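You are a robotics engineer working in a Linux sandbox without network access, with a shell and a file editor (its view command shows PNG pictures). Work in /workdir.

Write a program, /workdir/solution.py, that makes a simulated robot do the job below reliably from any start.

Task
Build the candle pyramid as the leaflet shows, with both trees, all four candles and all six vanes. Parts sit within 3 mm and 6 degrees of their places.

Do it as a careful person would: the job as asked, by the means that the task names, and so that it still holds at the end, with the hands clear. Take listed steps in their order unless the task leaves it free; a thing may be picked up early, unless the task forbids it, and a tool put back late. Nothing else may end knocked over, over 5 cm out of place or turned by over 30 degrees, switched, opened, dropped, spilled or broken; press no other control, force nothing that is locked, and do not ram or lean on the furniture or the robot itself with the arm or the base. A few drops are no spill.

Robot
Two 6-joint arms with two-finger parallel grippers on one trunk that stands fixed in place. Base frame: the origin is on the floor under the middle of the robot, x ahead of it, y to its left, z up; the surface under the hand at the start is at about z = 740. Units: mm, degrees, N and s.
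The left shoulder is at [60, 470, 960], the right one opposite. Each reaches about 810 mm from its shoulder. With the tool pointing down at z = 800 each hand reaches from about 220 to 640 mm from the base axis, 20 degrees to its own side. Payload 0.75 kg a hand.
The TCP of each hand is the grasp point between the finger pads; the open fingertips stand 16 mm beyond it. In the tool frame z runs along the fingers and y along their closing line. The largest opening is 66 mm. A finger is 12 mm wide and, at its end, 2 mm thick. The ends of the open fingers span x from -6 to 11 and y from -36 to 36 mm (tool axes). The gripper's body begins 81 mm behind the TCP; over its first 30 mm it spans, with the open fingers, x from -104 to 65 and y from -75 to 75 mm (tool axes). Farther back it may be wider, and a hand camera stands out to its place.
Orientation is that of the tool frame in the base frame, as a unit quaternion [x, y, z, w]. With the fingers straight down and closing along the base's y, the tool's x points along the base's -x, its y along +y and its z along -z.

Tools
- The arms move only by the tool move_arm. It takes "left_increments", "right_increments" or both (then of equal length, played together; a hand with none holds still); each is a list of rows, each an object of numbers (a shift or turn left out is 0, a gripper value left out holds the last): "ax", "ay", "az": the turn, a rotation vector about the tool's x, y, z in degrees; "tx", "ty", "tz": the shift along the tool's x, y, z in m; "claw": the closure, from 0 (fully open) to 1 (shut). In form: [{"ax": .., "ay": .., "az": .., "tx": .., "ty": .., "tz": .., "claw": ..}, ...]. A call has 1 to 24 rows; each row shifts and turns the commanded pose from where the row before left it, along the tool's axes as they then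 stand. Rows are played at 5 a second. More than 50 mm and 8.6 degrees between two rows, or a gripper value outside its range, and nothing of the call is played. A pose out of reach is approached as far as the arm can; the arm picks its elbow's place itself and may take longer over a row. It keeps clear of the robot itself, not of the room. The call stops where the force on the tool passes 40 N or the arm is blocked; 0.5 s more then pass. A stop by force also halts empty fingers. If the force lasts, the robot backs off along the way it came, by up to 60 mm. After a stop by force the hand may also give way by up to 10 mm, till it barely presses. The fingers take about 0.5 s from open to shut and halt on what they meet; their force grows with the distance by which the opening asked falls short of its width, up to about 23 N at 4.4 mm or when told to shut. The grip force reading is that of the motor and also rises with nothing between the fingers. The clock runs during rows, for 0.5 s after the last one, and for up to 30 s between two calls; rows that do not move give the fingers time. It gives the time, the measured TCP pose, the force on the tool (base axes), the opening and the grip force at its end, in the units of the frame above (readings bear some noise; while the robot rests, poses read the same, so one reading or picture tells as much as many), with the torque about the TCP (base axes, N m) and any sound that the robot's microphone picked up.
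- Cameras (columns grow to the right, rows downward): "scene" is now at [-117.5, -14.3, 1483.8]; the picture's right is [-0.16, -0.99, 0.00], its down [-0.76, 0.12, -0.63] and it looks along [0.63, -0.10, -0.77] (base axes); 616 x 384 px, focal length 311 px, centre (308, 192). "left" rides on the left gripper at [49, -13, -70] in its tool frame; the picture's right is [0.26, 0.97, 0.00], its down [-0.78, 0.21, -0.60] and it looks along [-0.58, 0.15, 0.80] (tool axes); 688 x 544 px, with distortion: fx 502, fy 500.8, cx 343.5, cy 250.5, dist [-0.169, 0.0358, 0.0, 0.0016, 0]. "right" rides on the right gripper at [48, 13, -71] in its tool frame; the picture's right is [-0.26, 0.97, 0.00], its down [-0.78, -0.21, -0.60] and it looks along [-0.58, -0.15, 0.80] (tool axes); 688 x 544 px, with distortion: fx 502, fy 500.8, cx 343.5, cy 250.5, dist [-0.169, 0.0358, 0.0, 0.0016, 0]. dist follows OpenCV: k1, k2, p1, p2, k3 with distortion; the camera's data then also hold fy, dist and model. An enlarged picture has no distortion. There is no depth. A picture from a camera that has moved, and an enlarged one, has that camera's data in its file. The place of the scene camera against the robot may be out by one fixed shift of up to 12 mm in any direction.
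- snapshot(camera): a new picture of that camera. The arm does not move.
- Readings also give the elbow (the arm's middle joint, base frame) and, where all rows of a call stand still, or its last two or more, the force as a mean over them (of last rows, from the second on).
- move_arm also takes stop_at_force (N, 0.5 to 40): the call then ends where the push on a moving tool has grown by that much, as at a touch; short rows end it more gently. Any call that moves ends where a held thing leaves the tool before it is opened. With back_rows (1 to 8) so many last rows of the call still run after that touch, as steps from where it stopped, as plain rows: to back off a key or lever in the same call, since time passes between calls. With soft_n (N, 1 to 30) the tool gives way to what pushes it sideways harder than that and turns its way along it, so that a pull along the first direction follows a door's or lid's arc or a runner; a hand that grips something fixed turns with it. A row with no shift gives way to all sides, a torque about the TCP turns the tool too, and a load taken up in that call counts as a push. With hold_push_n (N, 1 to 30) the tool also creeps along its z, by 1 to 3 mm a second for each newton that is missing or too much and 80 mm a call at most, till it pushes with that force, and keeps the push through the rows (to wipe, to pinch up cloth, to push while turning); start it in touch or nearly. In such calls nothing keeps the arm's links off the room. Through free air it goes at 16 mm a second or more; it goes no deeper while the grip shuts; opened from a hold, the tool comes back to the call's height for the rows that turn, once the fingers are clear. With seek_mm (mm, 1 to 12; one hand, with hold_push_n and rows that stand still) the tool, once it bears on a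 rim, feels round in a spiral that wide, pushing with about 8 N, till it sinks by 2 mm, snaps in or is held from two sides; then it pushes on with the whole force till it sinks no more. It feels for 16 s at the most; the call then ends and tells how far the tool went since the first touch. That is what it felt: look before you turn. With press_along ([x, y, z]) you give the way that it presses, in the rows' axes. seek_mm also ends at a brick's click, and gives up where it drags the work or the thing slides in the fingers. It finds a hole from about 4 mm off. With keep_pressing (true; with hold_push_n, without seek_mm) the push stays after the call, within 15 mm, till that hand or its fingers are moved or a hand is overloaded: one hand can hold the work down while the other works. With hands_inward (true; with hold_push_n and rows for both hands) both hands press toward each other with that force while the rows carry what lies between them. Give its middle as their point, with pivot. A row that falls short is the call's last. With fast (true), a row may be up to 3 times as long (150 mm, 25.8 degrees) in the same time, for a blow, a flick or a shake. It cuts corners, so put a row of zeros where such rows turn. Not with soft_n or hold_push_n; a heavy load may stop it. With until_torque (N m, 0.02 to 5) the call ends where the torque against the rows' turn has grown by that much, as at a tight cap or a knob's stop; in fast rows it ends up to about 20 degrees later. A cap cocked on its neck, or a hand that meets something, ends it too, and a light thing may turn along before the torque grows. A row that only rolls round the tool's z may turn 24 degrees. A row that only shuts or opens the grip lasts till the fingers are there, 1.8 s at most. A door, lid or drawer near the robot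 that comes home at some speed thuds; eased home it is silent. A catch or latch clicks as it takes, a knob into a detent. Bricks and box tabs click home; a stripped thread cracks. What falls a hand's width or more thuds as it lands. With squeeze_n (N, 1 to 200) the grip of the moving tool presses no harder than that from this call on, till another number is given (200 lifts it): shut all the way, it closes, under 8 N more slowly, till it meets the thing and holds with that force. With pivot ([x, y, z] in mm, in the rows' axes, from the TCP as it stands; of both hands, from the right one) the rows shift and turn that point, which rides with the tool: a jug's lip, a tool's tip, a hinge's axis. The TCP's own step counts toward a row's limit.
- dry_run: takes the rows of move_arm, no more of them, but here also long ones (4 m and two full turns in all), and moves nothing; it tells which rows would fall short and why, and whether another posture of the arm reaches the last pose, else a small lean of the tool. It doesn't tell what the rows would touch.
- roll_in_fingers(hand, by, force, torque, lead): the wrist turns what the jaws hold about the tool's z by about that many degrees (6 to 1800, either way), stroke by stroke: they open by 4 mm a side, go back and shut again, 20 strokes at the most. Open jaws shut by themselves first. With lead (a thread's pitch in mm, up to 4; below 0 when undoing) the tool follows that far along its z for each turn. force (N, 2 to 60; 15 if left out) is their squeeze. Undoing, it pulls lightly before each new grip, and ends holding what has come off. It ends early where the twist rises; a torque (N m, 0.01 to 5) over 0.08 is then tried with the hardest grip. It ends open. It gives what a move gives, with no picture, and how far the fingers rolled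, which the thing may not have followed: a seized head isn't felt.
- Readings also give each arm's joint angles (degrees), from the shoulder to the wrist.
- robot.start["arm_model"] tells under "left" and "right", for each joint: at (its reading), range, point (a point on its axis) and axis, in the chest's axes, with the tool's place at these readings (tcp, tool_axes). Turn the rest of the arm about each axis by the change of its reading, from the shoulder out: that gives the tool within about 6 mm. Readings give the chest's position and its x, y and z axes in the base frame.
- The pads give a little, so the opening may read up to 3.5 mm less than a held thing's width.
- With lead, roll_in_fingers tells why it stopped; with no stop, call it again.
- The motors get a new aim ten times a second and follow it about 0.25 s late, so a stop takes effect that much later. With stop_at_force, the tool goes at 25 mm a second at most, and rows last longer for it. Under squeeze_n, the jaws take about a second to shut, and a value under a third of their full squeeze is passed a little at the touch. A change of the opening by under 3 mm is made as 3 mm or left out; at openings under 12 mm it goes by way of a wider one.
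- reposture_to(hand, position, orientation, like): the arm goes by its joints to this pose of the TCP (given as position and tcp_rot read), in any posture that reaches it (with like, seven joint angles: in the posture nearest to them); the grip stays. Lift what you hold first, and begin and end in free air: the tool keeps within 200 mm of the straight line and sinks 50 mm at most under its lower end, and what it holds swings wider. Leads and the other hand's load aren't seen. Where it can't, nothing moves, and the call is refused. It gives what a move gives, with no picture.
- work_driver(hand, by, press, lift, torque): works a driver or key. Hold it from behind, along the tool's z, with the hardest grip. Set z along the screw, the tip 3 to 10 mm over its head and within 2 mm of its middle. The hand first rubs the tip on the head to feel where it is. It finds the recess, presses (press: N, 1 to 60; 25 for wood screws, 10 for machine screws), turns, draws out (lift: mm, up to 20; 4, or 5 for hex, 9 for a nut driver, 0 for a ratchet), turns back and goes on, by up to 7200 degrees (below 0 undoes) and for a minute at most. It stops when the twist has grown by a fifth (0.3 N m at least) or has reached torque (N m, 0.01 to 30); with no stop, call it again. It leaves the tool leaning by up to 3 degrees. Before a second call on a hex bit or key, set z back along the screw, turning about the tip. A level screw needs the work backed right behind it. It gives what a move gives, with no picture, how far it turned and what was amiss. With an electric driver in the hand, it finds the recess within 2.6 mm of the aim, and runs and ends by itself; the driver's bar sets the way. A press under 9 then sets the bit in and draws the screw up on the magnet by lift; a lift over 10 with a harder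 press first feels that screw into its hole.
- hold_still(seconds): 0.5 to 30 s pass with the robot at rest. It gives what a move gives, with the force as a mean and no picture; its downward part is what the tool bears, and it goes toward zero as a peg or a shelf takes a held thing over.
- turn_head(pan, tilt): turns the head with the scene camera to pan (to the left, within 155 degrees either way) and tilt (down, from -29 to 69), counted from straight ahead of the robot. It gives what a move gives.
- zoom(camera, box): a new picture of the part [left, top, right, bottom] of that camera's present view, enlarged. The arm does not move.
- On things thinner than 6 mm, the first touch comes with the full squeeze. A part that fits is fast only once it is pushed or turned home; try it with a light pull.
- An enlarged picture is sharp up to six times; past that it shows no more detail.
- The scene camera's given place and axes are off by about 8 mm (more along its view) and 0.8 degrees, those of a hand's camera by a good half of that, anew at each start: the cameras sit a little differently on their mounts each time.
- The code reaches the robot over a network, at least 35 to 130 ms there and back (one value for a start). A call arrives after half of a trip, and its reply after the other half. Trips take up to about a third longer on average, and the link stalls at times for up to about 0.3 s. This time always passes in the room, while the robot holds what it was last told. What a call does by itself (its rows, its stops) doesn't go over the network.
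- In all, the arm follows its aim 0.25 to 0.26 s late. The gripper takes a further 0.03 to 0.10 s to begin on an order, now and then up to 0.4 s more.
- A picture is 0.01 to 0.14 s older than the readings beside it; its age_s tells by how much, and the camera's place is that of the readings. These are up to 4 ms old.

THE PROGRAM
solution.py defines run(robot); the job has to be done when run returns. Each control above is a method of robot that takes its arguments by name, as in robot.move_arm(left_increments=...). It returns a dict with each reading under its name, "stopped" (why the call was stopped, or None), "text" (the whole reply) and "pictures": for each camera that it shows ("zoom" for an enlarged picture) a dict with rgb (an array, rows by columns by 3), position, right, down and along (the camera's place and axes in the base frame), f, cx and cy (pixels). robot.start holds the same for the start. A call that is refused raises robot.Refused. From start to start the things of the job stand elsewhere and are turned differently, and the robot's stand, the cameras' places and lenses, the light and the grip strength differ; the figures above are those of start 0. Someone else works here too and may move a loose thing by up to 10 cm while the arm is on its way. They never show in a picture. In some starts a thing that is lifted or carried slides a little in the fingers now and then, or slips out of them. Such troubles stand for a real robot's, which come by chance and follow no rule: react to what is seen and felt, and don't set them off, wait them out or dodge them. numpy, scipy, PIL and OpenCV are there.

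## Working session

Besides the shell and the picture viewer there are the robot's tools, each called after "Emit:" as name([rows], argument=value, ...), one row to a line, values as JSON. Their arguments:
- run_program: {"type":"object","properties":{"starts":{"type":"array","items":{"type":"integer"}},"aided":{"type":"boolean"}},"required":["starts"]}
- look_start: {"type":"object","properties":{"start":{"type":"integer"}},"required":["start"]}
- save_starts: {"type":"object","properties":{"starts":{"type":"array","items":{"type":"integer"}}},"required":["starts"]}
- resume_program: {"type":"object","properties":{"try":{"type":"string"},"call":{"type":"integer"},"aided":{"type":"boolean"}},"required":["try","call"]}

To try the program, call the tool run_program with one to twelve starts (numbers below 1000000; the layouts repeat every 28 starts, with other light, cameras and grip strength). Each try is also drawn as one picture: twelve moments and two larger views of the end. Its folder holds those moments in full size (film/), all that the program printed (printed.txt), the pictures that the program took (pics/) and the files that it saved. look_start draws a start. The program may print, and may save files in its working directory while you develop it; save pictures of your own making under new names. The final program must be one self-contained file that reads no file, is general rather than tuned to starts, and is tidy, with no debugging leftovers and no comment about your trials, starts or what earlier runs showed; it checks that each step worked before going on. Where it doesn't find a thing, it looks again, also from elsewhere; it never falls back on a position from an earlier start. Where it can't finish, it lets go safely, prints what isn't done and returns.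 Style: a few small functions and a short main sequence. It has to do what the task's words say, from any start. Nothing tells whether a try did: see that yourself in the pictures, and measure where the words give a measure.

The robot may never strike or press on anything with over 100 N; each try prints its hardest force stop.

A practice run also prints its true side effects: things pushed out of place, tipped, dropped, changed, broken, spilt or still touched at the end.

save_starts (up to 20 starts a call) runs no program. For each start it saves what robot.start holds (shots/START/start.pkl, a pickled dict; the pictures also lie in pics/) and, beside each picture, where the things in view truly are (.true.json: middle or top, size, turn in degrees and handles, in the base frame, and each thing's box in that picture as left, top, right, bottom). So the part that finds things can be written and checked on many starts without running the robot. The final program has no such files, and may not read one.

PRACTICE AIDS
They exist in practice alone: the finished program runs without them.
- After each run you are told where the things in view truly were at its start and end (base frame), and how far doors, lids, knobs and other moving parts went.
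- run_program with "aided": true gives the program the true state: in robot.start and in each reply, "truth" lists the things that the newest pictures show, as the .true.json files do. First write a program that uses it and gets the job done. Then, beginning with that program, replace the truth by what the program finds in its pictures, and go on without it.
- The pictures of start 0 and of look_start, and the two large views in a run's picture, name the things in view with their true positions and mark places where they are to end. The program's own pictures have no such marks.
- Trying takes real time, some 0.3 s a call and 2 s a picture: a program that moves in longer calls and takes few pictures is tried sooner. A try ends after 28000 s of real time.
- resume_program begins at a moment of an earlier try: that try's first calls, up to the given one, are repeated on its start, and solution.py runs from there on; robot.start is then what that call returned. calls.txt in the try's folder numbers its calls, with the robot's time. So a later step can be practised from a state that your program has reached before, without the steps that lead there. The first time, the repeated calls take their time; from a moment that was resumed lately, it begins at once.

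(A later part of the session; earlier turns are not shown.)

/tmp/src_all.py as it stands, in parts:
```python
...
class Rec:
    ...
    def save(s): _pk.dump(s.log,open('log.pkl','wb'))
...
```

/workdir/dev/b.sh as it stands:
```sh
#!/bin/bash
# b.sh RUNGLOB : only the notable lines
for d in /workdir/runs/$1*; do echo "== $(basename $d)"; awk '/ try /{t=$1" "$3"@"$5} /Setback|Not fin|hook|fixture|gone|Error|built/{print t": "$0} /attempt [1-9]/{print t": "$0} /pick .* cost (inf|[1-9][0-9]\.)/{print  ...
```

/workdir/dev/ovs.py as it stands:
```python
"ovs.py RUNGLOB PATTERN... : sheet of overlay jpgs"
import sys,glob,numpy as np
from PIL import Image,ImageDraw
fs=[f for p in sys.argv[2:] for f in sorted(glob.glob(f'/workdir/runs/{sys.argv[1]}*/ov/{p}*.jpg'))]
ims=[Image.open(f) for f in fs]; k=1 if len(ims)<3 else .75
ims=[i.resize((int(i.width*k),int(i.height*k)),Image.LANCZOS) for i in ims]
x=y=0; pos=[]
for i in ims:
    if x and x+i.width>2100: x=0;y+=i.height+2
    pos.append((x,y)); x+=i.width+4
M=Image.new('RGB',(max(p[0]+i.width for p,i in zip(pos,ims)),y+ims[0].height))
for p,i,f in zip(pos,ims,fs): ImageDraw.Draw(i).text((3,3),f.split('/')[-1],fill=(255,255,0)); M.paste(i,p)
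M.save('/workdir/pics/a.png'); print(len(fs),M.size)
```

Emit:
run_program(starts=[147,148,149,150,151,153,154,156,157,160,161,162])

```text
start 147: the program ran to its end; ended at 2509 s after 1380 calls; force stops 0; side effects: none; picture: runs/047_start147/film.png
truly, at the start (base frame, mm): pyramid base middle [477.0, 79.0, 760.0], turned -179.0 degrees; slim candle middle [348.0, -155.0, 783.0], turned -90.0 degrees; slim candle middle [348.0, -221.0, 783.0], turned -90.0 degrees; slim candle middle [348.0, -287.0, 783.0], turned -90.0 degrees; slim candle middle [348.0, -353.0, 783.0], turned -90.0 degrees; turntable middle [513.0, -187.0, 771.0], turned -90.0 degrees; little fir tree middle [420.0, -270.0, 780.0], turned -5.0 degrees; little fir tree middle [304.0, -277.0, 772.0], turned -10.0 degrees; turned post middle [518.0, -280.0, 806.0], turned -90.0 degrees; turned post middle [518.0, -328.0, 806.0], turned -90.0 degrees; cross beam middle [611.0, -354.0, 759.0], turned 67.0 degrees; centre shaft middle [518.0, -376.0, 810.0], turned -90.0 degrees; fan hub middle [525.0, -496.0, 765.0], turned -163.0 degrees; fan vane middle [301.0, 69.0, 752.0], turned -102.0 degrees; fan vane middle [630.0, 555.0, 752.0], turned -50.0 degrees; fan vane middle [389.0, 466.0, 752.0], turned 83.0 degrees
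truly, at the end (base frame, mm): pyramid base middle [477.0, 79.0, 760.0], turned -179.0 degrees; slim candle middle [408.0, 7.0, 796.0], turned -73.0 degrees; slim candle middle [549.0, 9.0, 796.0], turned 48.0 degrees; slim candle middle [406.0, 149.0, 796.0], turned 17.0 degrees; slim candle middle [547.0, 150.0, 796.0], turned -118.0 degrees; turntable middle [478.0, 79.0, 784.0], turned 3.0 degrees; little fir tree middle [479.0, 45.0, 800.0], turned -4.0 degrees; little fir tree middle [476.0, 113.0, 800.0], turned 139.0 degrees; turned post middle [552.0, 80.0, 816.0], turned 31.0 degrees; turned post middle [402.0, 78.0, 816.0], turned -74.0 degrees; cross beam middle [478.0, 79.0, 864.0], turned 1.0 degrees; centre shaft middle [478.0, 79.0, 848.0], turned 99.0 degrees; fan hub middle [479.0, 79.0, 914.0], turned 78.0 degrees; fan vane middle [543.0, 101.0, 910.0], turned 19.0 degrees; fan vane middle [415.0, 57.0, 912.0], turned -161.0 degrees; fan vane middle [466.0, 12.0, 911.0], turned -100.0 degrees
Setback: the vane is no longer where it was
Setback: the left arm cannot reach there
The pyramid is built.
calls 1381 cpu 587 MB 307

start 148: the program ran to its end; ended at 1827 s after 1125 calls; force stops 0; side effects: none; picture: runs/047_start148/film.png
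truly, at the start (base frame, mm): pyramid base middle [432.0, -6.0, 760.0], turned -87.0 degrees; slim candle middle [348.0, -205.0, 783.0], turned -90.0 degrees; slim candle middle [348.0, -271.0, 783.0], turned -90.0 degrees; slim candle middle [348.0, -337.0, 783.0], turned -90.0 degrees; slim candle middle [348.0, -403.0, 783.0], turned -90.0 degrees; turntable middle [758.0, -327.0, 763.0], turned -90.0 degrees; little fir tree middle [304.0, -220.0, 772.0], turned -22.0 degrees; little fir tree middle [431.0, -488.0, 772.0], turned 81.0 degrees; turned post middle [518.0, -330.0, 806.0], turned -90.0 degrees; turned post middle [518.0, -378.0, 806.0], turned -90.0 degrees; cross beam middle [596.0, -478.0, 750.0], turned 170.0 degrees; centre shaft middle [518.0, -426.0, 810.0], turned -90.0 degrees; fan hub middle [544.0, -232.0, 773.0], turned -4.0 degrees; fan vane middle [397.0, 483.0, 756.0], turned -86.0 degrees; fan vane middle [406.0, 321.0, 768.0], turned -2.0 degrees; fan vane middle [352.0, 205.0, 762.0], turned 54.0 degrees
truly, at the end (base frame, mm): pyramid base middle [433.0, -6.0, 760.0], turned -87.0 degrees; slim candle middle [359.0, 61.0, 796.0], turned -41.0 degrees; slim candle middle [366.0, -80.0, 796.0], turned -177.0 degrees; slim candle middle [508.0, -72.0, 796.0], turned 77.0 degrees; slim candle middle [500.0, 69.0, 796.0], turned 49.0 degrees; turntable middle [433.0, -6.0, 784.0], turned -87.0 degrees; little fir tree middle [400.0, -7.0, 800.0], turned -29.0 degrees; little fir tree middle [468.0, -4.0, 800.0], turned -6.0 degrees; turned post middle [437.0, -81.0, 816.0], turned 94.0 degrees; turned post middle [428.0, 69.0, 816.0], turned -40.0 degrees; cross beam middle [433.0, -5.0, 864.0], turned 93.0 degrees; centre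 shaft middle [433.0, -6.0, 848.0], turned -42.0 degrees; fan hub middle [432.0, -6.0, 914.0], turned 31.0 degrees; fan vane middle [490.0, 29.0, 911.0], turned 31.0 degrees; fan vane middle [491.0, -38.0, 911.0], turned -29.0 degrees; fan vane middle [431.0, 62.0, 911.0], turned 91.0 degrees
Setback: the beam is no longer where it was
Setback: the vane is no longer where it was
The pyramid is built.
calls 1126 cpu 373 MB 308

start 149: the program ran to its end; ended at 1987 s after 1189 calls; force stops 0; side effects: none; picture: runs/047_start149/film.png
truly, at the start (base frame, mm): pyramid base middle [482.0, 30.0, 760.0], turned 3.0 degrees; slim candle middle [298.0, -205.0, 783.0], turned -90.0 degrees; slim candle middle [298.0, -271.0, 783.0], turned -90.0 degrees; slim candle middle [298.0, -337.0, 783.0], turned -90.0 degrees; slim candle middle [298.0, -403.0, 783.0], turned -90.0 degrees; turntable middle [463.0, -237.0, 771.0], turned -90.0 degrees; little fir tree middle [549.0, -436.0, 780.0], turned -82.0 degrees; little fir tree middle [314.0, -500.0, 772.0], turned -129.0 degrees; turned post middle [468.0, -330.0, 806.0], turned -90.0 degrees; turned post middle [468.0, -378.0, 806.0], turned -90.0 degrees; cross beam middle [558.0, -310.0, 764.0], turned -90.0 degrees; centre shaft middle [468.0, -426.0, 810.0], turned -90.0 degrees; fan hub middle [707.0, -298.0, 765.0], turned 72.0 degrees; fan vane middle [355.0, 372.0, 757.0], turned 0.0 degrees; fan vane middle [341.0, 507.0, 752.0], turned -33.0 degrees; fan vane middle [254.0, 2.0, 752.0], turned -103.0 degrees
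truly, at the end (base frame, mm): pyramid base middle [482.0, 31.0, 760.0], turned 3.0 degrees; slim candle middle [416.0, -44.0, 796.0], turned -56.0 degrees; slim candle middle [557.0, -35.0, 796.0], turned 167.0 degrees; slim candle middle [407.0, 97.0, 796.0], turned 19.0 degrees; slim candle middle [548.0, 106.0, 796.0], turned -13.0 degrees; turntable middle [482.0, 31.0, 784.0], turned 6.0 degrees; little fir tree middle [486.0, -3.0, 800.0], turned -133.0 degrees; little fir tree middle [479.0, 65.0, 800.0], turned 132.0 degrees; turned post middle [407.0, 26.0, 816.0], turned 66.0 degrees; turned post middle [557.0, 35.0, 816.0], turned 62.0 degrees; cross beam middle [483.0, 31.0, 864.0], turned -176.0 degrees; centre shaft middle [483.0, 31.0, 848.0], turned 95.0 degrees; fan hub middle [483.0, 31.0, 914.0], turned -103.0 degrees; fan vane middle [470.0, -36.0, 910.0], turned -101.0 degrees; fan vane middle [418.0, 11.0, 911.0], turned -163.0 degrees; fan vane middle [533.0, -14.0, 910.0], turned -41.0 degrees
Setback: the vane is no longer where it was
The pyramid is built.
calls 1190 cpu 443 MB 308

start 150: the program ran to its end; ended at 2308 s after 1274 calls; force stops 0; side effects: none; picture: runs/047_start150/film.png
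truly, at the start (base frame, mm): pyramid base middle [440.0, 39.0, 760.0], turned -93.0 degrees; slim candle middle [348.0, -155.0, 783.0], turned -90.0 degrees; slim candle middle [348.0, -221.0, 783.0], turned -90.0 degrees; slim candle middle [348.0, -287.0, 783.0], turned -90.0 degrees; slim candle middle [348.0, -353.0, 783.0], turned -90.0 degrees; turntable middle [749.0, -251.0, 763.0], turned 57.0 degrees; little fir tree middle [623.0, -387.0, 780.0], turned -178.0 degrees; little fir tree middle [443.0, -453.0, 758.0], turned 139.0 degrees; turned post middle [518.0, -280.0, 806.0], turned -90.0 degrees; turned post middle [518.0, -328.0, 806.0], turned -90.0 degrees; cross beam middle [608.0, -260.0, 764.0], turned -90.0 degrees; centre shaft middle [518.0, -376.0, 810.0], turned -90.0 degrees; fan hub middle [450.0, -511.0, 765.0], turned 158.0 degrees; fan vane middle [526.0, 207.0, 752.0], turned -15.0 degrees; fan vane middle [329.0, 232.0, 752.0], turned 122.0 degrees; fan vane middle [651.0, 454.0, 755.0], turned -21.0 degrees
truly, at the end (base frame, mm): pyramid base middle [440.0, 39.0, 760.0], turned -94.0 degrees; slim candle middle [366.0, -26.0, 796.0], turned 102.0 degrees; slim candle middle [507.0, -36.0, 796.0], turned -37.0 degrees; slim candle middle [374.0, 115.0, 796.0], turned -16.0 degrees; slim candle middle [516.0, 105.0, 796.0], turned 12.0 degrees; turntable middle [441.0, 40.0, 784.0], turned 83.0 degrees; little fir tree middle [407.0, 43.0, 800.0], turned -106.0 degrees; little fir tree middle [475.0, 35.0, 800.0], turned -71.0 degrees; turned post middle [436.0, -35.0, 816.0], turned 117.0 degrees; turned post middle [445.0, 114.0, 816.0], turned 18.0 degrees; cross beam middle [441.0, 40.0, 864.0], turned -94.0 degrees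; centre shaft middle [441.0, 39.0, 848.0], turned 23.0 degrees; fan hub middle [441.0, 39.0, 914.0], turned 97.0 degrees; fan vane middle [387.0, -2.0, 910.0], turned -143.0 degrees; fan vane middle [448.0, -28.0, 910.0], turned -84.0 degrees; fan vane middle [496.0, 78.0, 912.0], turned 35.0 degrees
The pyramid is built.
calls 1275 cpu 547 MB 307

start 151: the program ran to its end; ended at 1996 s after 1144 calls; force stops 0; side effects: none; picture: runs/047_start151/film.png
truly, at the start (base frame, mm): pyramid base middle [482.0, 36.0, 760.0], turned -89.0 degrees; slim candle middle [315.0, -218.0, 783.0], turned -89.0 degrees; slim candle middle [317.0, -284.0, 783.0], turned -89.0 degrees; slim candle middle [318.0, -350.0, 783.0], turned -89.0 degrees; slim candle middle [320.0, -416.0, 783.0], turned -89.0 degrees; turntable middle [481.0, -246.0, 771.0], turned -89.0 degrees; little fir tree middle [574.0, -130.0, 772.0], turned -76.0 degrees; little fir tree middle [251.0, -369.0, 772.0], turned -160.0 degrees; turned post middle [488.0, -339.0, 806.0], turned -89.0 degrees; turned post middle [489.0, -387.0, 806.0], turned -89.0 degrees; cross beam middle [606.0, -373.0, 760.0], turned 24.0 degrees; centre shaft middle [490.0, -435.0, 810.0], turned -89.0 degrees; fan hub middle [481.0, -565.0, 765.0], turned -7.0 degrees; fan vane middle [349.0, 402.0, 768.0], turned 0.0 degrees; fan vane middle [457.0, 509.0, 754.0], turned 42.0 degrees; fan vane middle [287.0, 105.0, 752.0], turned 53.0 degrees
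truly, at the end (base frame, mm): pyramid base middle [483.0, 36.0, 760.0], turned -89.0 degrees; slim candle middle [413.0, -35.0, 796.0], turned -120.0 degrees; slim candle middle [411.0, 106.0, 796.0], turned -148.0 degrees; slim candle middle [552.0, 108.0, 796.0], turned -103.0 degrees; slim candle middle [555.0, -33.0, 796.0], turned -119.0 degrees; turntable middle [483.0, 36.0, 784.0], turned 86.0 degrees; little fir tree middle [449.0, 39.0, 800.0], turned -59.0 degrees; little fir tree middle [517.0, 34.0, 800.0], turned 77.0 degrees; turned post middle [484.0, -39.0, 816.0], turned 63.0 degrees; turned post middle [481.0, 111.0, 816.0], turned -14.0 degrees; cross beam middle [483.0, 37.0, 864.0], turned 91.0 degrees; centre shaft middle [483.0, 37.0, 848.0], turned 34.0 degrees; fan hub middle [483.0, 38.0, 914.0], turned 32.0 degrees; fan vane middle [543.0, 6.0, 911.0], turned -28.0 degrees; fan vane middle [484.0, -30.0, 912.0], turned -90.0 degrees; fan vane middle [424.0, 70.0, 911.0], turned 151.0 degrees
The pyramid is built.
calls 1145 cpu 390 MB 310

start 153: the program ran to its end; ended at 2018 s after 1178 calls; force stops 0; side effects: none; picture: runs/047_start153/film.png
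truly, at the start (base frame, mm): pyramid base middle [451.0, 50.0, 760.0], turned -85.0 degrees; slim candle middle [334.0, -150.0, 783.0], turned -89.0 degrees; slim candle middle [336.0, -216.0, 783.0], turned -89.0 degrees; slim candle middle [338.0, -282.0, 783.0], turned -89.0 degrees; slim candle middle [339.0, -348.0, 783.0], turned -89.0 degrees; turntable middle [500.0, -179.0, 771.0], turned -89.0 degrees; little fir tree middle [612.0, -385.0, 780.0], turned -79.0 degrees; little fir tree middle [607.0, -223.0, 780.0], turned 157.0 degrees; turned post middle [507.0, -271.0, 806.0], turned -89.0 degrees; turned post middle [508.0, -319.0, 806.0], turned -89.0 degrees; cross beam middle [625.0, 26.0, 746.0], turned -88.0 degrees; centre shaft middle [510.0, -367.0, 810.0], turned -89.0 degrees; fan hub middle [520.0, -453.0, 765.0], turned -44.0 degrees; fan vane middle [541.0, 515.0, 756.0], turned -93.0 degrees; fan vane middle [405.0, 365.0, 768.0], turned -7.0 degrees; fan vane middle [309.0, 240.0, 752.0], turned 120.0 degrees
truly, at the end (base frame, mm): pyramid base middle [451.0, 50.0, 760.0], turned -85.0 degrees; slim candle middle [386.0, -26.0, 796.0], turned 95.0 degrees; slim candle middle [375.0, 115.0, 796.0], turned 19.0 degrees; slim candle middle [527.0, -14.0, 796.0], turned -100.0 degrees; slim candle middle [516.0, 126.0, 796.0], turned 50.0 degrees; turntable middle [451.0, 50.0, 784.0], turned -89.0 degrees; little fir tree middle [485.0, 51.0, 800.0], turned -50.0 degrees; little fir tree middle [417.0, 50.0, 800.0], turned 102.0 degrees; turned post middle [457.0, -24.0, 816.0], turned 96.0 degrees; turned post middle [445.0, 125.0, 816.0], turned 34.0 degrees; cross beam middle [451.0, 51.0, 864.0], turned -85.0 degrees; centre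 shaft middle [451.0, 51.0, 848.0], turned 58.0 degrees; fan hub middle [451.0, 51.0, 914.0], turned -147.0 degrees; fan vane middle [454.0, -16.0, 912.0], turned -88.0 degrees; fan vane middle [512.0, 22.0, 912.0], turned -25.0 degrees; fan vane middle [509.0, 87.0, 911.0], turned 31.0 degrees
Setback: the vane is no longer where it was
The pyramid is built.
calls 1179 cpu 433 MB 307

start 154: the program ran to its end; ended at 1962 s after 1130 calls; force stops 0; side effects: none; picture: runs/047_start154/film.png
truly, at the start (base frame, mm): pyramid base middle [410.0, -76.0, 760.0], turned -98.0 degrees; slim candle middle [284.0, -276.0, 783.0], turned -94.0 degrees; slim candle middle [279.0, -342.0, 783.0], turned -94.0 degrees; slim candle middle [275.0, -408.0, 783.0], turned -94.0 degrees; slim candle middle [270.0, -474.0, 783.0], turned -94.0 degrees; turntable middle [409.0, -308.0, 771.0], turned -101.0 degrees; little fir tree middle [713.0, -330.0, 772.0], turned 54.0 degrees; little fir tree middle [385.0, -402.0, 780.0], turned 129.0 degrees; turned post middle [445.0, -412.0, 806.0], turned -94.0 degrees; turned post middle [442.0, -460.0, 806.0], turned -94.0 degrees; cross beam middle [509.0, -499.0, 758.0], turned -96.0 degrees; centre shaft middle [439.0, -508.0, 810.0], turned -94.0 degrees; fan hub middle [355.0, -475.0, 773.0], turned 79.0 degrees; fan vane middle [400.0, 443.0, 755.0], turned -137.0 degrees; fan vane middle [379.0, 303.0, 768.0], turned -3.0 degrees; fan vane middle [375.0, 218.0, 768.0], turned -3.0 degrees
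truly, at the end (base frame, mm): pyramid base middle [410.0, -76.0, 760.0], turned -98.0 degrees; slim candle middle [349.0, 3.0, 796.0], turned 98.0 degrees; slim candle middle [330.0, -137.0, 796.0], turned 113.0 degrees; slim candle middle [490.0, -16.0, 796.0], turned 158.0 degrees; slim candle middle [471.0, -156.0, 796.0], turned -128.0 degrees; turntable middle [410.0, -76.0, 784.0], turned -98.0 degrees; little fir tree middle [444.0, -81.0, 800.0], turned 176.0 degrees; little fir tree middle [376.0, -72.0, 800.0], turned 151.0 degrees; turned post middle [400.0, -150.0, 816.0], turned -173.0 degrees; turned post middle [420.0, -2.0, 816.0], turned -174.0 degrees; cross beam middle [410.0, -76.0, 864.0], turned -98.0 degrees; centre shaft middle [410.0, -76.0, 848.0], turned -67.0 degrees; fan hub middle [410.0, -75.0, 914.0], turned 150.0 degrees; fan vane middle [410.0, -143.0, 912.0], turned -91.0 degrees; fan vane middle [410.0, -8.0, 910.0], turned 90.0 degrees; fan vane middle [469.0, -42.0, 910.0], turned 29.0 degrees
The pyramid is built.
calls 1131 cpu 402 MB 307

start 156: the program ran to its end; ended at 2037 s after 1145 calls; force stops 0; side effects: none; picture: runs/047_start156/film.png
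truly, at the start (base frame, mm): pyramid base middle [387.0, -85.0, 760.0], turned -173.0 degrees; slim candle middle [320.0, -295.0, 783.0], turned -90.0 degrees; slim candle middle [320.0, -361.0, 783.0], turned -90.0 degrees; slim candle middle [320.0, -427.0, 783.0], turned -90.0 degrees; slim candle middle [320.0, -493.0, 783.0], turned -90.0 degrees; turntable middle [595.0, -284.0, 771.0], turned -3.0 degrees; little fir tree middle [558.0, -594.0, 772.0], turned 174.0 degrees; little fir tree middle [286.0, -575.0, 772.0], turned 133.0 degrees; turned post middle [490.0, -420.0, 806.0], turned -90.0 degrees; turned post middle [490.0, -468.0, 806.0], turned -90.0 degrees; cross beam middle [640.0, -438.0, 752.0], turned 131.0 degrees; centre shaft middle [490.0, -516.0, 810.0], turned -90.0 degrees; fan hub middle [376.0, -403.0, 773.0], turned -83.0 degrees; fan vane middle [329.0, 297.0, 768.0], turned -1.0 degrees; fan vane middle [328.0, 232.0, 761.0], turned 175.0 degrees; fan vane middle [238.0, 100.0, 744.0], turned 171.0 degrees
truly, at the end (base frame, mm): pyramid base middle [387.0, -85.0, 760.0], turned -173.0 degrees; slim candle middle [467.0, -146.0, 796.0], turned 81.0 degrees; slim candle middle [449.0, -5.0, 796.0], turned -21.0 degrees; slim candle middle [308.0, -23.0, 796.0], turned 112.0 degrees; slim candle middle [326.0, -164.0, 796.0], turned -81.0 degrees; turntable middle [388.0, -85.0, 784.0], turned -175.0 degrees; little fir tree middle [385.0, -51.0, 800.0], turned -89.0 degrees; little fir tree middle [390.0, -118.0, 800.0], turned 109.0 degrees; turned post middle [462.0, -75.0, 816.0], turned 9.0 degrees; turned post middle [313.0, -94.0, 816.0], turned 5.0 degrees; cross beam middle [388.0, -84.0, 864.0], turned -173.0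 degrees; centre shaft middle [387.0, -84.0, 848.0], turned 93.0 degrees; fan hub middle [387.0, -83.0, 914.0], turned 3.0 degrees; fan vane middle [417.0, -23.0, 911.0], turned 64.0 degrees; fan vane middle [423.0, -140.0, 912.0], turned -57.0 degrees; fan vane middle [352.0, -26.0, 910.0], turned 121.0 degrees
Setback: the vane is no longer where it was
   surprise 9.9 travel 70
calls 1146 cpu 416 MB 309

start 157: the program ran to its end; ended at 2025 s after 1227 calls; force stops 0; side effects: none; picture: runs/047_start157/film.png
truly, at the start (base frame, mm): pyramid base middle [518.0, 0.0, 760.0], turned -90.0 degrees; slim candle middle [398.0, -205.0, 783.0], turned -90.0 degrees; slim candle middle [398.0, -271.0, 783.0], turned -90.0 degrees; slim candle middle [398.0, -337.0, 783.0], turned -90.0 degrees; slim candle middle [398.0, -403.0, 783.0], turned -90.0 degrees; turntable middle [563.0, -213.0, 771.0], turned -14.0 degrees; little fir tree middle [749.0, -414.0, 772.0], turned 157.0 degrees; little fir tree middle [355.0, -40.0, 772.0], turned 66.0 degrees; turned post middle [568.0, -330.0, 806.0], turned -90.0 degrees; turned post middle [568.0, -378.0, 806.0], turned -90.0 degrees; cross beam middle [681.0, -220.0, 760.0], turned -98.0 degrees; centre shaft middle [568.0, -426.0, 810.0], turned -90.0 degrees; fan hub middle [474.0, -432.0, 773.0], turned -128.0 degrees; fan vane middle [503.0, 385.0, 768.0], turned 2.0 degrees; fan vane middle [453.0, 309.0, 765.0], turned -172.0 degrees; fan vane middle [509.0, 215.0, 768.0], turned 2.0 degrees
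truly, at the end (base frame, mm): pyramid base middle [518.0, 0.0, 760.0], turned -90.0 degrees; slim candle middle [448.0, -70.0, 796.0], turned -45.0 degrees; slim candle middle [447.0, 71.0, 796.0], turned -30.0 degrees; slim candle middle [589.0, -70.0, 796.0], turned 45.0 degrees; slim candle middle [589.0, 71.0, 796.0], turned 74.0 degrees; turntable middle [518.0, 0.0, 784.0], turned 94.0 degrees; little fir tree middle [552.0, 2.0, 800.0], turned -171.0 degrees; little fir tree middle [484.0, -2.0, 800.0], turned 64.0 degrees; turned post middle [518.0, -75.0, 816.0], turned 166.0 degrees; turned post middle [518.0, 75.0, 816.0], turned 15.0 degrees; cross beam middle [518.0, 0.0, 864.0], turned -90.0 degrees; centre shaft middle [518.0, 0.0, 848.0], turned -82.0 degrees; fan hub middle [518.0, 1.0, 914.0], turned 165.0 degrees; fan vane middle [565.0, 50.0, 910.0], turned 46.0 degrees; fan vane middle [502.0, 67.0, 910.0], turned 103.0 degrees; fan vane middle [534.0, -64.0, 912.0], turned -77.0 degrees
Setback: the vane is not in the hand as it should be
The pyramid is built.
calls 1228 cpu 415 MB 307

start 160: the program ran to its end; ended at 1981 s after 1147 calls; force stops 0; side effects: none; picture: runs/047_start160/film.png
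truly, at the start (base frame, mm): pyramid base middle [387.0, 2.0, 760.0], turned 2.0 degrees; slim candle middle [298.0, -205.0, 783.0], turned -90.0 degrees; slim candle middle [298.0, -271.0, 783.0], turned -90.0 degrees; slim candle middle [298.0, -337.0, 783.0], turned -90.0 degrees; slim candle middle [298.0, -403.0, 783.0], turned -90.0 degrees; turntable middle [463.0, -237.0, 771.0], turned -90.0 degrees; little fir tree middle [590.0, -2.0, 772.0], turned -20.0 degrees; little fir tree middle [363.0, -327.0, 780.0], turned 8.0 degrees; turned post middle [468.0, -330.0, 806.0], turned -90.0 degrees; turned post middle [468.0, -378.0, 806.0], turned -90.0 degrees; cross beam middle [620.0, -281.0, 752.0], turned 21.0 degrees; centre shaft middle [468.0, -426.0, 810.0], turned -90.0 degrees; fan hub middle [437.0, -514.0, 765.0], turned 96.0 degrees; fan vane middle [385.0, 367.0, 760.0], turned -4.0 degrees; fan vane middle [385.0, 524.0, 752.0], turned -11.0 degrees; fan vane middle [353.0, 220.0, 760.0], turned -13.0 degrees
truly, at the end (base frame, mm): pyramid base middle [387.0, 2.0, 760.0], turned 2.0 degrees; slim candle middle [460.0, -66.0, 796.0], turned -103.0 degrees; slim candle middle [319.0, -71.0, 796.0], turned 152.0 degrees; slim candle middle [314.0, 71.0, 796.0], turned 110.0 degrees; slim candle middle [455.0, 75.0, 796.0], turned 32.0 degrees; turntable middle [387.0, 2.0, 784.0], turned 4.0 degrees; little fir tree middle [385.0, 36.0, 800.0], turned -78.0 degrees; little fir tree middle [389.0, -31.0, 800.0], turned -18.0 degrees; turned post middle [462.0, 5.0, 816.0], turned 19.0 degrees; turned post middle [312.0, -1.0, 816.0], turned 5.0 degrees; cross beam middle [387.0, 3.0, 864.0], turned 2.0 degrees; centre shaft middle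 [387.0, 2.0, 848.0], turned 91.0 degrees; fan hub middle [387.0, 3.0, 914.0], turned 4.0 degrees; fan vane middle [425.0, -53.0, 911.0], turned -56.0 degrees; fan vane middle [320.0, -2.0, 912.0], turned -176.0 degrees; fan vane middle [351.0, 60.0, 911.0], turned 122.0 degrees
Setback: the vane is no longer where it was
The pyramid is built.
calls 1148 cpu 403 MB 307

start 161: the program ran to its end; ended at 2001 s after 1200 calls; force stops 0; side effects: none; picture: runs/047_start161/film.png
truly, at the start (base frame, mm): pyramid base middle [418.0, 0.0, 760.0], turned -90.0 degrees; slim candle middle [303.0, -210.0, 783.0], turned -85.0 degrees; slim candle middle [309.0, -276.0, 783.0], turned -85.0 degrees; slim candle middle [315.0, -341.0, 783.0], turned -85.0 degrees; slim candle middle [321.0, -407.0, 783.0], turned -85.0 degrees; turntable middle [471.0, -227.0, 771.0], turned -85.0 degrees; little fir tree middle [252.0, -387.0, 772.0], turned 113.0 degrees; little fir tree middle [681.0, -301.0, 752.0], turned -52.0 degrees; turned post middle [484.0, -319.0, 806.0], turned -85.0 degrees; turned post middle [488.0, -367.0, 806.0], turned -85.0 degrees; cross beam middle [572.0, -291.0, 764.0], turned -85.0 degrees; centre shaft middle [493.0, -415.0, 810.0], turned -85.0 degrees; fan hub middle [387.0, -336.0, 773.0], turned 100.0 degrees; fan vane middle [487.0, 507.0, 752.0], turned 157.0 degrees; fan vane middle [339.0, 327.0, 768.0], turned -2.0 degrees; fan vane middle [338.0, 201.0, 754.0], turned -139.0 degrees
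truly, at the end (base frame, mm): pyramid base middle [418.0, 0.0, 760.0], turned -90.0 degrees; slim candle middle [348.0, 71.0, 796.0], turned 179.0 degrees; slim candle middle [489.0, -71.0, 796.0], turned 86.0 degrees; slim candle middle [347.0, -70.0, 796.0], turned -45.0 degrees; slim candle middle [489.0, 71.0, 796.0], turned -135.0 degrees; turntable middle [419.0, 0.0, 784.0], turned -92.0 degrees; little fir tree middle [385.0, 2.0, 800.0], turned -97.0 degrees; little fir tree middle [453.0, -1.0, 800.0], turned -91.0 degrees; turned post middle [418.0, -75.0, 816.0], turned 90.0 degrees; turned post middle [419.0, 75.0, 816.0], turned 29.0 degrees; cross beam middle [419.0, 0.0, 864.0], turned -90.0 degrees; centre shaft middle [418.0, 0.0, 848.0], turned -38.0 degrees; fan hub middle [417.0, -1.0, 914.0], turned 84.0 degrees; fan vane middle [425.0, 66.0, 912.0], turned 83.0 degrees; fan vane middle [362.0, 37.0, 911.0], turned 146.0 degrees; fan vane middle [471.0, -42.0, 911.0], turned -38.0 degrees
Setback: the right arm was stopped: stopped in row 5 (right hand): the held thing left the tool; the commanded
The pyramid is built.
calls 1201 cpu 390 MB 307

start 162: the program ran to its end; ended at 2403 s after 1342 calls; force stops 0; side effects: none; picture: runs/047_start162/film.png
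truly, at the start (base frame, mm): pyramid base middle [512.0, -71.0, 760.0], turned 176.0 degrees; slim candle middle [428.0, -304.0, 783.0], turned -90.0 degrees; slim candle middle [429.0, -370.0, 783.0], turned -90.0 degrees; slim candle middle [429.0, -436.0, 783.0], turned -90.0 degrees; slim candle middle [429.0, -502.0, 783.0], turned -90.0 degrees; turntable middle [661.0, -639.0, 763.0], turned -32.0 degrees; little fir tree middle [683.0, -308.0, 780.0], turned 169.0 degrees; little fir tree middle [360.0, -296.0, 772.0], turned -168.0 degrees; turned post middle [599.0, -428.0, 806.0], turned -90.0 degrees; turned post middle [599.0, -476.0, 806.0], turned -90.0 degrees; cross beam middle [726.0, -413.0, 757.0], turned 140.0 degrees; centre shaft middle [600.0, -524.0, 810.0], turned -90.0 degrees; fan hub middle [581.0, -323.0, 773.0], turned -16.0 degrees; fan vane middle [363.0, 347.0, 748.0], turned -148.0 degrees; fan vane middle [435.0, 229.0, 761.0], turned 157.0 degrees; fan vane middle [683.0, 369.0, 752.0], turned 172.0 degrees
truly, at the end (base frame, mm): pyramid base middle [512.0, -71.0, 760.0], turned 176.0 degrees; slim candle middle [437.0, -137.0, 796.0], turned -48.0 degrees; slim candle middle [578.0, -146.0, 796.0], turned -153.0 degrees; slim candle middle [447.0, 4.0, 796.0], turned 41.0 degrees; slim candle middle [588.0, -5.0, 796.0], turned -123.0 degrees; turntable middle [512.0, -71.0, 784.0], turned 2.0 degrees; little fir tree middle [511.0, -37.0, 800.0], turned -149.0 degrees; little fir tree middle [514.0, -105.0, 800.0], turned 143.0 degrees; turned post middle [437.0, -66.0, 816.0], turned -5.0 degrees; turned post middle [587.0, -76.0, 816.0], turned -169.0 degrees; cross beam middle [513.0, -71.0, 864.0], turned 176.0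 degrees; centre shaft middle [512.0, -71.0, 848.0], turned -54.0 degrees; fan hub middle [512.0, -70.0, 914.0], turned 146.0 degrees; fan vane middle [508.0, -137.0, 912.0], turned -93.0 degrees; fan vane middle [517.0, -2.0, 910.0], turned 86.0 degrees; fan vane middle [573.0, -40.0, 911.0], turned 27.0 degrees
Setback: the vane does not seem to sit in its place
The pyramid is built.
calls 1343 cpu 511 MB 381
```

```bash
cd /workdir; ls runs/047_start147/film | head -20; dev/b.sh 047 10 | grep -v "in hand share 0.5\|is built"; grep -h "loose lag\|loose try" runs/047*/out.txt | awk '/try/{printf "\n%s%s:",$3,$4} /lag/{gsub(/[][]/," "); printf " %s",$5}' | tr '\n' ';'; echo; grep -h "loose board" runs/047*/out.txt | awk '{printf "%s ",$4}'
```

```text
00_0s.png
01_75s.png
02_182s.png
03_290s.png
04_530s.png
05_808s.png
06_1045s.png
07_1384s.png
08_1804s.png
09_1941s.png
10_2233s.png
11_2509s.png
== 047_start147
vane 1@894: standoff share 0.53 moved [-0. 0. 0. 0.1 -0. 0. ]
vane 1@894: Setback: the vane is no longer where it was
vane 1@1031: fixture tray [38, 88, 89, 88] moved [-2.4 2.6 -0. 0. 0. 0.1]
vane 2@1053: Setback: the left arm cannot reach there
== 047_start148
candle 1@484: fixture rack [86, 180, 26, 179] moved [-2.1 -0.8 0.8 -0. 0. 0.2]
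beam 1@541: standoff share 0.00 moved [0. 0. 0. -0.3 0. -0. ]
beam 1@541: Setback: the beam is no longer where it was
beam 2@548: gone beam -4315 0.00 at [596. -477. 750.]
vane 1@963: standoff share 0.36 moved [-0.1 0.1 0. 0.1 -0. 0.1]
vane 1@963: Setback: the vane is no longer where it was
== 047_start149
vane 2@1029: standoff share 0.41 moved [0. 0.1 0.1 0.1 0.1 -0.1]
vane 2@1029: Setback: the vane is no longer where it was
== 047_start150
== 047_start151
== 047_start153
vane 1@881: standoff share 0.03 moved [-0.1 -0. 0. -0. 0. 0. ]
vane 1@881: Setback: the vane is no longer where it was
vane 2@885: gone vane 94 0.03 at [356. 447. 763.]
vane 2@885: after release share 0.61 off seat [-0.7 -0.6 1.2 0.8 -1.4 -1.2]
== 047_start154
tree 1@198: gone hub -2984 0.02 at [356. -480. 774.]
shaft 1@587: attempt 1 short 63.4
shaft 1@587: attempt 2 short 0.1
== 047_start156
vane 1@979: standoff share 0.54 moved [-0.1 0. 0.1 0.7 -0.9 0.2]
vane 1@979: Setback: the vane is no longer where it was
== 047_start157
vane 1@1107: pick vane cost 17.0 left at [20. -9. 10.] lean 39 width 16.659184682589355 open 33 skew 0
vane 1@1107: in hand share 0.35 moved [-1.8 0. 1.4 0.9 7.6 0.9] opening 12.9
vane 1@1107: Setback: the vane is not in the hand as it should be
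== 047_start160
vane 1@696: standoff share 0.51 moved [-0.1 -0. -0.1 -0.3 -0.1 0. ]
vane 1@696: Setback: the vane is no longer where it was
== 047_start161
candle 1@414: attempt 1 short 1.1
hub 1@697: Setback: the right arm was stopped: stopped in row 5 (right hand): the held thing left the tool; the commanded pose is 
== 047_start162
vane 1@856: after release share 0.08 off seat [-0.1 -0.4 -1.8 0.2 -0.3 0.1]
vane 1@856: Setback: the vane does not seem to sit in its place
vane 1@1109: pick vane cost inf left at [6. 0. 10.] lean 79 width 11.8 open 0 skew 0
vane 1@1109: hook left at [703. 157. 770.] lean 40 pull [-33. 44. 0.]
vane 1@1201: pick vane cost inf left at [6. 0. 10.] lean 64 width 11.8 open 0 skew 0
vane 1@1201: hook left at [590. 302. 780.] lean 15 pull [-41. -36. 0.]
vane 3@1242: pick vane cost 10.8 left at [8. -12. 7.] lean 38 width 13.2 open 29 skew 0
;y0: 1.4 0.7;y0: 3.4;y-2: 2.8 2.1;y0: 0.6 0.6;y0: 2.9 1.4;y0: -0.1 1.1;y0: 0.9 0.3;y0: 0.7 1.4;y0: 0.8 1.3;y0: 1.3 1.;y0: -0.5 -0.9;y0: 0.5 1.8;y0: 0.8 0.8
0.76 0.80 0.82 0.85 0.91 0.90 0.90 0.99 0.99 0.94 0.92 0.96 0.87 0.96 0.97 0.81 0.72 1.00 1.00 0.98 0.95 0.95 0.95 0.94 0.94 
```

```bash
cd /workdir; cat > dev/ends.py <<'E'
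"ends.py RUN : first and last frames of each try"
import sys,glob
from PIL import Image,ImageDraw
ds=sorted(glob.glob(f'/workdir/runs/{sys.argv[1]}*'))
tiles=[]
for d in ds:
    fs=sorted(glob.glob(d+'/film/*.png')); a,b=Image.open(fs[1]),Image.open(fs[-1]); w,h=a.size
    box=(int(w*.14),int(h*.2),int(w*.86),int(h*.74))
    t=Image.new('RGB',(640,152))
    for k,i in enumerate((a,b)): t.paste(i.crop(box).resize((319,150),Image.LANCZOS),(320*k,0))
    ImageDraw.Draw(t).text((3,3),d.split('_')[-1],fill=(255,0,0)); tiles.append(t)
M=Image.new('RGB',(3*646,152*((len(tiles)+2)//3)))
for k,t in enumerate(tiles): M.paste(t,(646*(k%3),152*(k//3)))
M.save('/workdir/pics/a.png'); print(a.size,M.size)
E
python dev/ends.py 047; for d in runs/047* runs/042*; do echo -n "$(basename $d): "; grep "inspect " $d/out.txt | tr -d '[]' | awk '{d=sqrt($8^2+$9^2+$10^2); t=sqrt($11^2+$12^2); if(d>D){D=d;n=$2}; if(t>T){T=t;m=$2}; if($4<0.5)L++; N++} END{printf "%d parts, max %.1f mm (%s) %.1f deg (%s) low %d\n",N,D,n,T,m,L}'; done; awk '/vane try 2 call 1053/{p=1} p' runs/047_start147/out.txt | grep -v "inspect\|surprise" | sed -e 's/  */ /g' -e 's/\[ /[/g' | cut -c1-150 | head -40
```

```text
(640, 400) (1938, 608)
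047_start147: 18 parts, max 1.1 mm (hub) 4.0 deg (vane) low 0
047_start148: 18 parts, max 1.3 mm (hub) 2.8 deg (vane) low 0
047_start149: 18 parts, max 1.6 mm (hub) 2.5 deg (vane) low 0
047_start150: 18 parts, max 1.4 mm (tree) 2.5 deg (vane) low 0
047_start151: 18 parts, max 1.3 mm (vane) 2.4 deg (vane) low 0
047_start153: 18 parts, max 0.9 mm (post) 2.6 deg (vane) low 0
047_start154: 18 parts, max 2.0 mm (vane) 2.8 deg (vane) low 0
047_start156: 18 parts, max 1.6 mm (tree) 2.6 deg (vane) low 0
047_start157: 18 parts, max 1.2 mm (candle) 2.7 deg (vane) low 0
047_start160: 18 parts, max 1.3 mm (shaft) 3.5 deg (vane) low 0
047_start161: 18 parts, max 2.3 mm (vane) 4.5 deg (vane) low 0
047_start162: 18 parts, max 1.6 mm (tree) 2.9 deg (vane) low 0
042_start140: 18 parts, max 1.3 mm (tree) 2.5 deg (vane) low 0
042_start141: 18 parts, max 1.5 mm (vane) 2.8 deg (vane) low 0
042_start142: 18 parts, max 1.2 mm (candle) 2.5 deg (vane) low 0
042_start143: 18 parts, max 1.4 mm (tree) 2.3 deg (vane) low 0
042_start144: 18 parts, max 1.2 mm (vane) 2.7 deg (vane) low 1
042_start145: 18 parts, max 1.9 mm (hub) 2.7 deg (vane) low 0
042_start146: 18 parts, max 1.0 mm (tree) 2.8 deg (vane) low 0
042_start152: 18 parts, max 2.2 mm (tree) 3.0 deg (vane) low 0
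042_start155: 18 parts, max 1.3 mm (candle) 2.8 deg (vane) low 0
042_start158: 18 parts, max 1.4 mm (vane) 2.7 deg (vane) low 0
042_start159: 18 parts, max 1.0 mm (candle) 2.6 deg (vane) low 0
042_start163: 18 parts, max 1.8 mm (vane) 2.7 deg (vane) low 0
vane try 2 call 1053 cpu 390
 identify vane share 0.08 merit -2/-20 at [237.6 -516.8 771.5] tilt 89
 pick vane cost 3.7 left at [18. -7. 13.] lean 22 width 17.67766952966369 open 26 skew 0
 standoff share 0.79 moved [-0.3 0.4 0.8 -0.8 -1.2 0.1]
 feed settle miss [-0.7 -0.4 -0.4 -0.1 0. 0.1]
 feed aim 5.1 miss [-1.9 -1.2 -5.2 -0.1 0.1 0.1] F [2.2 0.4 4.8]
 feed aim 2.6 miss [-1.1 -0.8 -3.2 -0.2 0.1 0. ] F [3. 0.7 4. ]
 feed aim 0.1 miss [0. -0.1 -0.8 -0.1 0. 0. ] F [3.1 0.4 5.2]
 feed aim -0.0 miss [0. 0.7 -0.5 0.1 0. 0.1] F [-8.3 -0.6 2.9]
 grasp miss [0.1 0.8 -0.5 0.2 -0.1 0.1] opening 16.9 width 17.67766952966369
 in hand share 0.68 moved [2.7 -0.5 1.7 0.1 0.6 -0.1] opening 16.9
 place cost 1.1 left open 34
 in hand share 0.90 moved [-1.9 8.3 1.4 45.3 -1.6 0.2] opening 10.8
 aim all 0.81 share 0.91 carrier 0.87 in hand [-1.6 8.5 1.6 46. -1.6 0.5] seat [0.2 0.1 -0. 0.2 -0. 1.2] drift [0.2 -0.3 -0.2 -0. -0. 0. ]
 feed settle miss [2.2 5.7 -8.4 1. 0.6 0.4]
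 feed settle miss [3.3 2.2 2.4 -0.2 -0.5 0.9]
 feed settle miss [-6.6 -7.2 2.5 -0.3 -0.1 -1.1]
 feed settle miss [3.5 0.8 4.9 -0.4 -0.4 0.3]
 feed aim 15.1 miss [0.1 -1.2 -11.9 -0.4 -0.4 -0. ] F [17.5 -19. 4.1]
 feed aim 12.6 miss [0.4 -1.4 -8.6 -0.5 -0.5 -0.2] F [19.4 -18.7 3. ]
 feed aim 10.1 miss [0.4 -1.4 -5.1 -0.5 -0.5 -0.2] F [19.6 -20.1 2.5]
 feed aim 6.1 miss [0.7 -2. -1.6 -0.5 -0.6 -0.3] F [20.4 -19.8 3.6]
 feed aim 2.1 miss [0.6 -0.7 -1.2 -0.2 -0.2 0. ] F [17.9 -18.6 4.7]
 feed aim -1.9 miss [0.4 -0.5 -1.1 0. 0. 0. ] F [14.1 -15. 5.1]
 feed aim -4.0 miss [1.2 1.1 -0.6 0.2 0.2 0.2] F [8.1 -10. 18. ]
 attempt 0 short 0.7
 in hand share 0.84 moved [5.5 -0.2 -1.8 -1.8 -23.4 -1.3] opening 10.8
 spin hub share 0.37 by -2
 spin hub share 0.37 by -2
 aim all 0.57 share 0.88 carrier 0.81 in hand [5.3 -0.2 -1.8 -1.9 -23.7 -1. ] seat [3. -2.9 -0.6 0. -0.4 -1. ] drift [-0.3 0.1 -0. 0. -0. -0. ]
 before release off seat [-4.7 2.3 11.3 -9.3 -21.8 0.5] misfit 4.78
 in hand share 0.85 moved [0.1 0. -0.8 0.9 -2.5 0.2] opening 10.8
 aim all 0.66 share 0.88 carrier 0.90 in hand [0.1 -0.1 -1. 0.6 -2.4 0.5] seat [-2.1 2. 1.4 0.6 1.5 4.8] drift [-0.3 -0.3 -0.3 0. 0. -0. ]
Setback: the left arm cannot reach there
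vane try 3 call 1096 cpu 436
 in hand share 0.72 moved [1.5 -0.1 0.4 -0.1 -0.6 0.6] opening 10.8
 spin hub share 0.52 by -2
 spin hub share 0.52 by -2
 rotor holds 4
 found vane area 784 at [238. -541. 759.] tilt 15
```

View /workdir/pics/a.png

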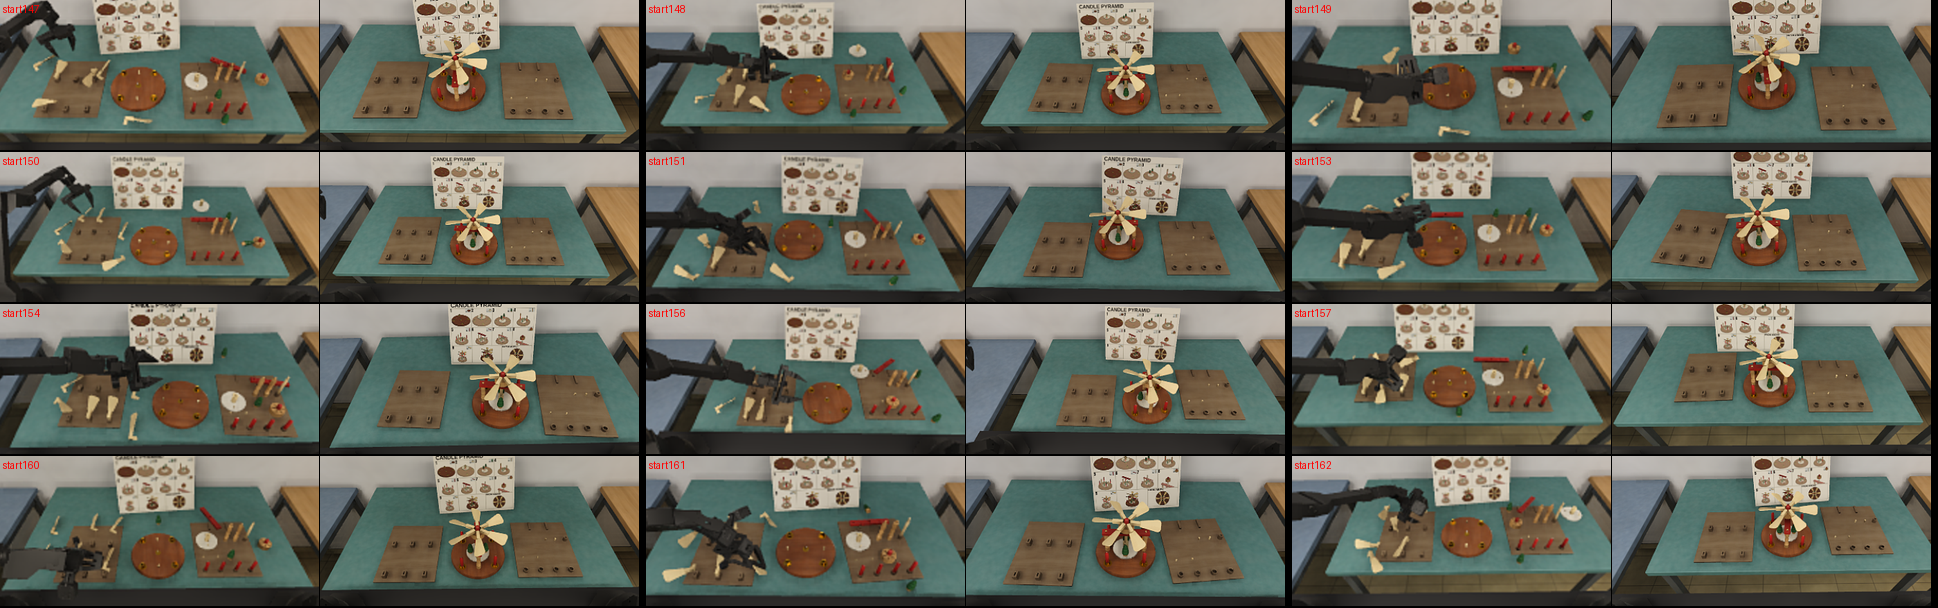

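```bash
cd /workdir; awk '/vane try 1 call 856/{p=1} p' runs/047_start162/out.txt | grep -v "inspect\|surprise\|feed settle" | sed -e 's/  */ /g' -e 's/\[ /[/g' | cut -c1-150 | head -52 | tail -38; ls runs/047_start162/ov | grep jpg | awk -F_ '$1>=856 && $1<=960' | tr '\n' ' '; ls runs/042_start143/ov | grep jpg | awk -F_ '$1>=1060 && $1<=1120' | tr '\n' ' '
```

```text
 feed aim 4.7 miss [3.7 0. -3.3 -0.1 0.2 -0.2] F [-4.7 -8.8 1.7]
 feed aim 2.2 miss [2.4 -0.2 -0.8 -0.1 -0. 0.1] F [-7.2 -17.1 1. ]
 feed aim -0.0 miss [1.5 -1.7 -0.8 -0. -0.1 0. ] F [-8. -18.8 0.9]
 grasp miss [0.5 -1. -0.4 -0.1 -0.4 0.1] opening 11.1 width 11.8
 in hand share 0.92 moved [-0.7 -0.5 1.4 0.1 0.7 0.3] opening 10.9
 place cost 0.1 right open 28
 in hand share 0.59 moved [1.3 0.4 -1.9 -1.6 -0.5 1.2] opening 10.9
 aim all 0.81 share 0.76 carrier 0.85 in hand [1.1 0.1 -2. -0.5 -0.5 0.1] seat [-0.3 -0.5 0.4 0. -0.2 0. ] drift [-0.1 0.3 -0.8 -0. -0. -0. ]
 feed aim 20.8 miss [-0.3 -1.6 -20.5 0. -0.1 0.3] F [-2.3 -2.3 3.1]
 feed aim 18.3 miss [-0.6 -1.8 -20.2 0. -0. 0. ] F [13.6 12.6 1.4]
 feed aim 15.8 miss [0.3 -1.1 -17.2 -0.1 0.1 -0.1] F [18.3 15.7 2.6]
 feed aim 12.7 miss [0.7 -1. -13.7 -0.2 0.1 0.2] F [1.4 1.4 4.7]
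 feed aim 9.3 miss [0.2 -1.3 -10.1 -0.1 0. 0.2] F [0.7 0.7 3.7]
 feed aim 5.7 miss [0.4 -1.2 -7.5 -0.1 0. 0.2] F [2.4 1.4 4.9]
 feed aim 3.0 miss [-0.2 -1.1 -6.3 -0.2 0.1 0.2] F [3.9 4.7 2.6]
 feed aim 1.9 miss [-0.6 0.1 -4. -0.1 0. 0.1] F [11.8 11.7 -0.2]
 feed aim -0.5 miss [-0.2 0.6 -1.7 -0. -0. 0.1] F [14.9 14.1 1.8]
 feed aim -2.9 miss [0.2 -0.6 0.8 -0. 0.3 -0.1] F [1.8 1.5 0.6]
 feed aim -5.0 miss [-0.6 -1.6 1.7 -0.7 0.5 -0.3] F [-4.2 -2.8 4. ]
 attempt 0 short -1.5
 in hand share 0.89 moved [0. -0.2 0.3 -0.1 -0.3 0. ] opening 10.9
 aim all 0.75 share 0.89 carrier 0.79 in hand [0. -0.1 0.3 0.2 -0.3 -0.1] seat [0.3 2.2 -0.8 0.2 -1. -0.6] drift [-0.2 0.1 -0.8 -0. -0. -0. ]
 before release off seat [0.4 -0.9 -1.1 0.4 0.1 1. ] misfit 0.56
 after release share 0.08 off seat [-0.1 -0.4 -1.8 0.2 -0.3 0.1]
Setback: the vane does not seem to sit in its place
vane try 2 call 924 cpu 288
 spin hub share 0.32 by 0
 spin hub share 0.32 by 0
 rotor holds 2
 found vane area 2133 at [405. -91. 777.] tilt 11
 identify vane share 0.87 merit 994/770 at [416.7 -92.4 759. ] tilt 15
 pick vane cost 4.7 right at [26. -7. 13.] lean 30 width 17.67766952966369 open 34 skew 0
 standoff share 0.95 moved [-0.1 -0.1 -0. -0.5 0.1 0.1]
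 feed aim 4.7 miss [1.9 2.8 -3.2 0. -0.1 -0.1] F [-6.7 -6.5 3.6]
 feed aim 2.2 miss [1.2 2.6 -1.7 0.3 -0.2 -0. ] F [-5.4 -7.5 4.8]
 feed aim -0.0 miss [0.8 1.1 0.5 0.1 -0.2 0.1] F [-4.4 -5.9 6.3]
 grasp miss [1. -0.3 -0.2 -0.1 -0.2 0.1] opening 17.4 width 17.67766952966369
 in hand share 0.85 moved [0.5 -0.4 0.3 -1.5 -0.5 -1.7] opening 17.3
0856_seated_vane.jpg 0862_standoff_vane.jpg 0873_grip_vane.jpg 0881_grip_vane.jpg 0881_meeting_vane.jpg 0892_grip_vane.jpg 0900_aim_vane.jpg 0900_grip_vane.jpg 0918_aim_vane.jpg 0918_grip_vane.jpg 0924_seated_vane.jpg 0936_stock.jpg 0940_locate_vane.jpg 0943_standoff_vane.jpg 0956_grip_vane.jpg 1062_grip_vane.jpg 1070_aim_vane.jpg 1070_grip_vane.jpg 1086_aim_vane.jpg 1086_grip_vane.jpg 1092_seated_vane.jpg 1105_stock.jpg 1109_locate_vane.jpg 1113_standoff_vane.jpg 
```

```bash
cd /workdir; python dev/ovs.py 047_start162 0918_aim 0924_seated; cp pics/a.png pics/b.png; python dev/ovs.py 042_start143 1086_aim 1092_seated; python - <<'E'
from PIL import Image
a,b=Image.open('/workdir/pics/b.png'),Image.open('/workdir/pics/a.png')
M=Image.new('RGB',(max(a.width,b.width),a.height+b.height)); M.paste(a,(0,0)); M.paste(b,(0,a.height)); k=min(1,1500/M.height); M=M.resize((int(M.width*k),int(M.height*k)),Image.LANCZOS); M.save('/workdir/pics/a.png'); print(M.size)
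E
sed -n '917,926p' runs/047_start162/calls.txt | cut -c1-200
```

```text
2 (1952, 962)
2 (1952, 962)
(1521, 1500)
917 1556.1 s zoom
918 1556.3 s snapshot
919 1562.6 s move_arm
920 1565.5 s move_arm
921 1566.5 s move_arm
922 1566.7 s snapshot
923 1566.8 s zoom
924 1567.0 s snapshot
925 1577.0 s move_arm
926 1581.9 s move_arm
```

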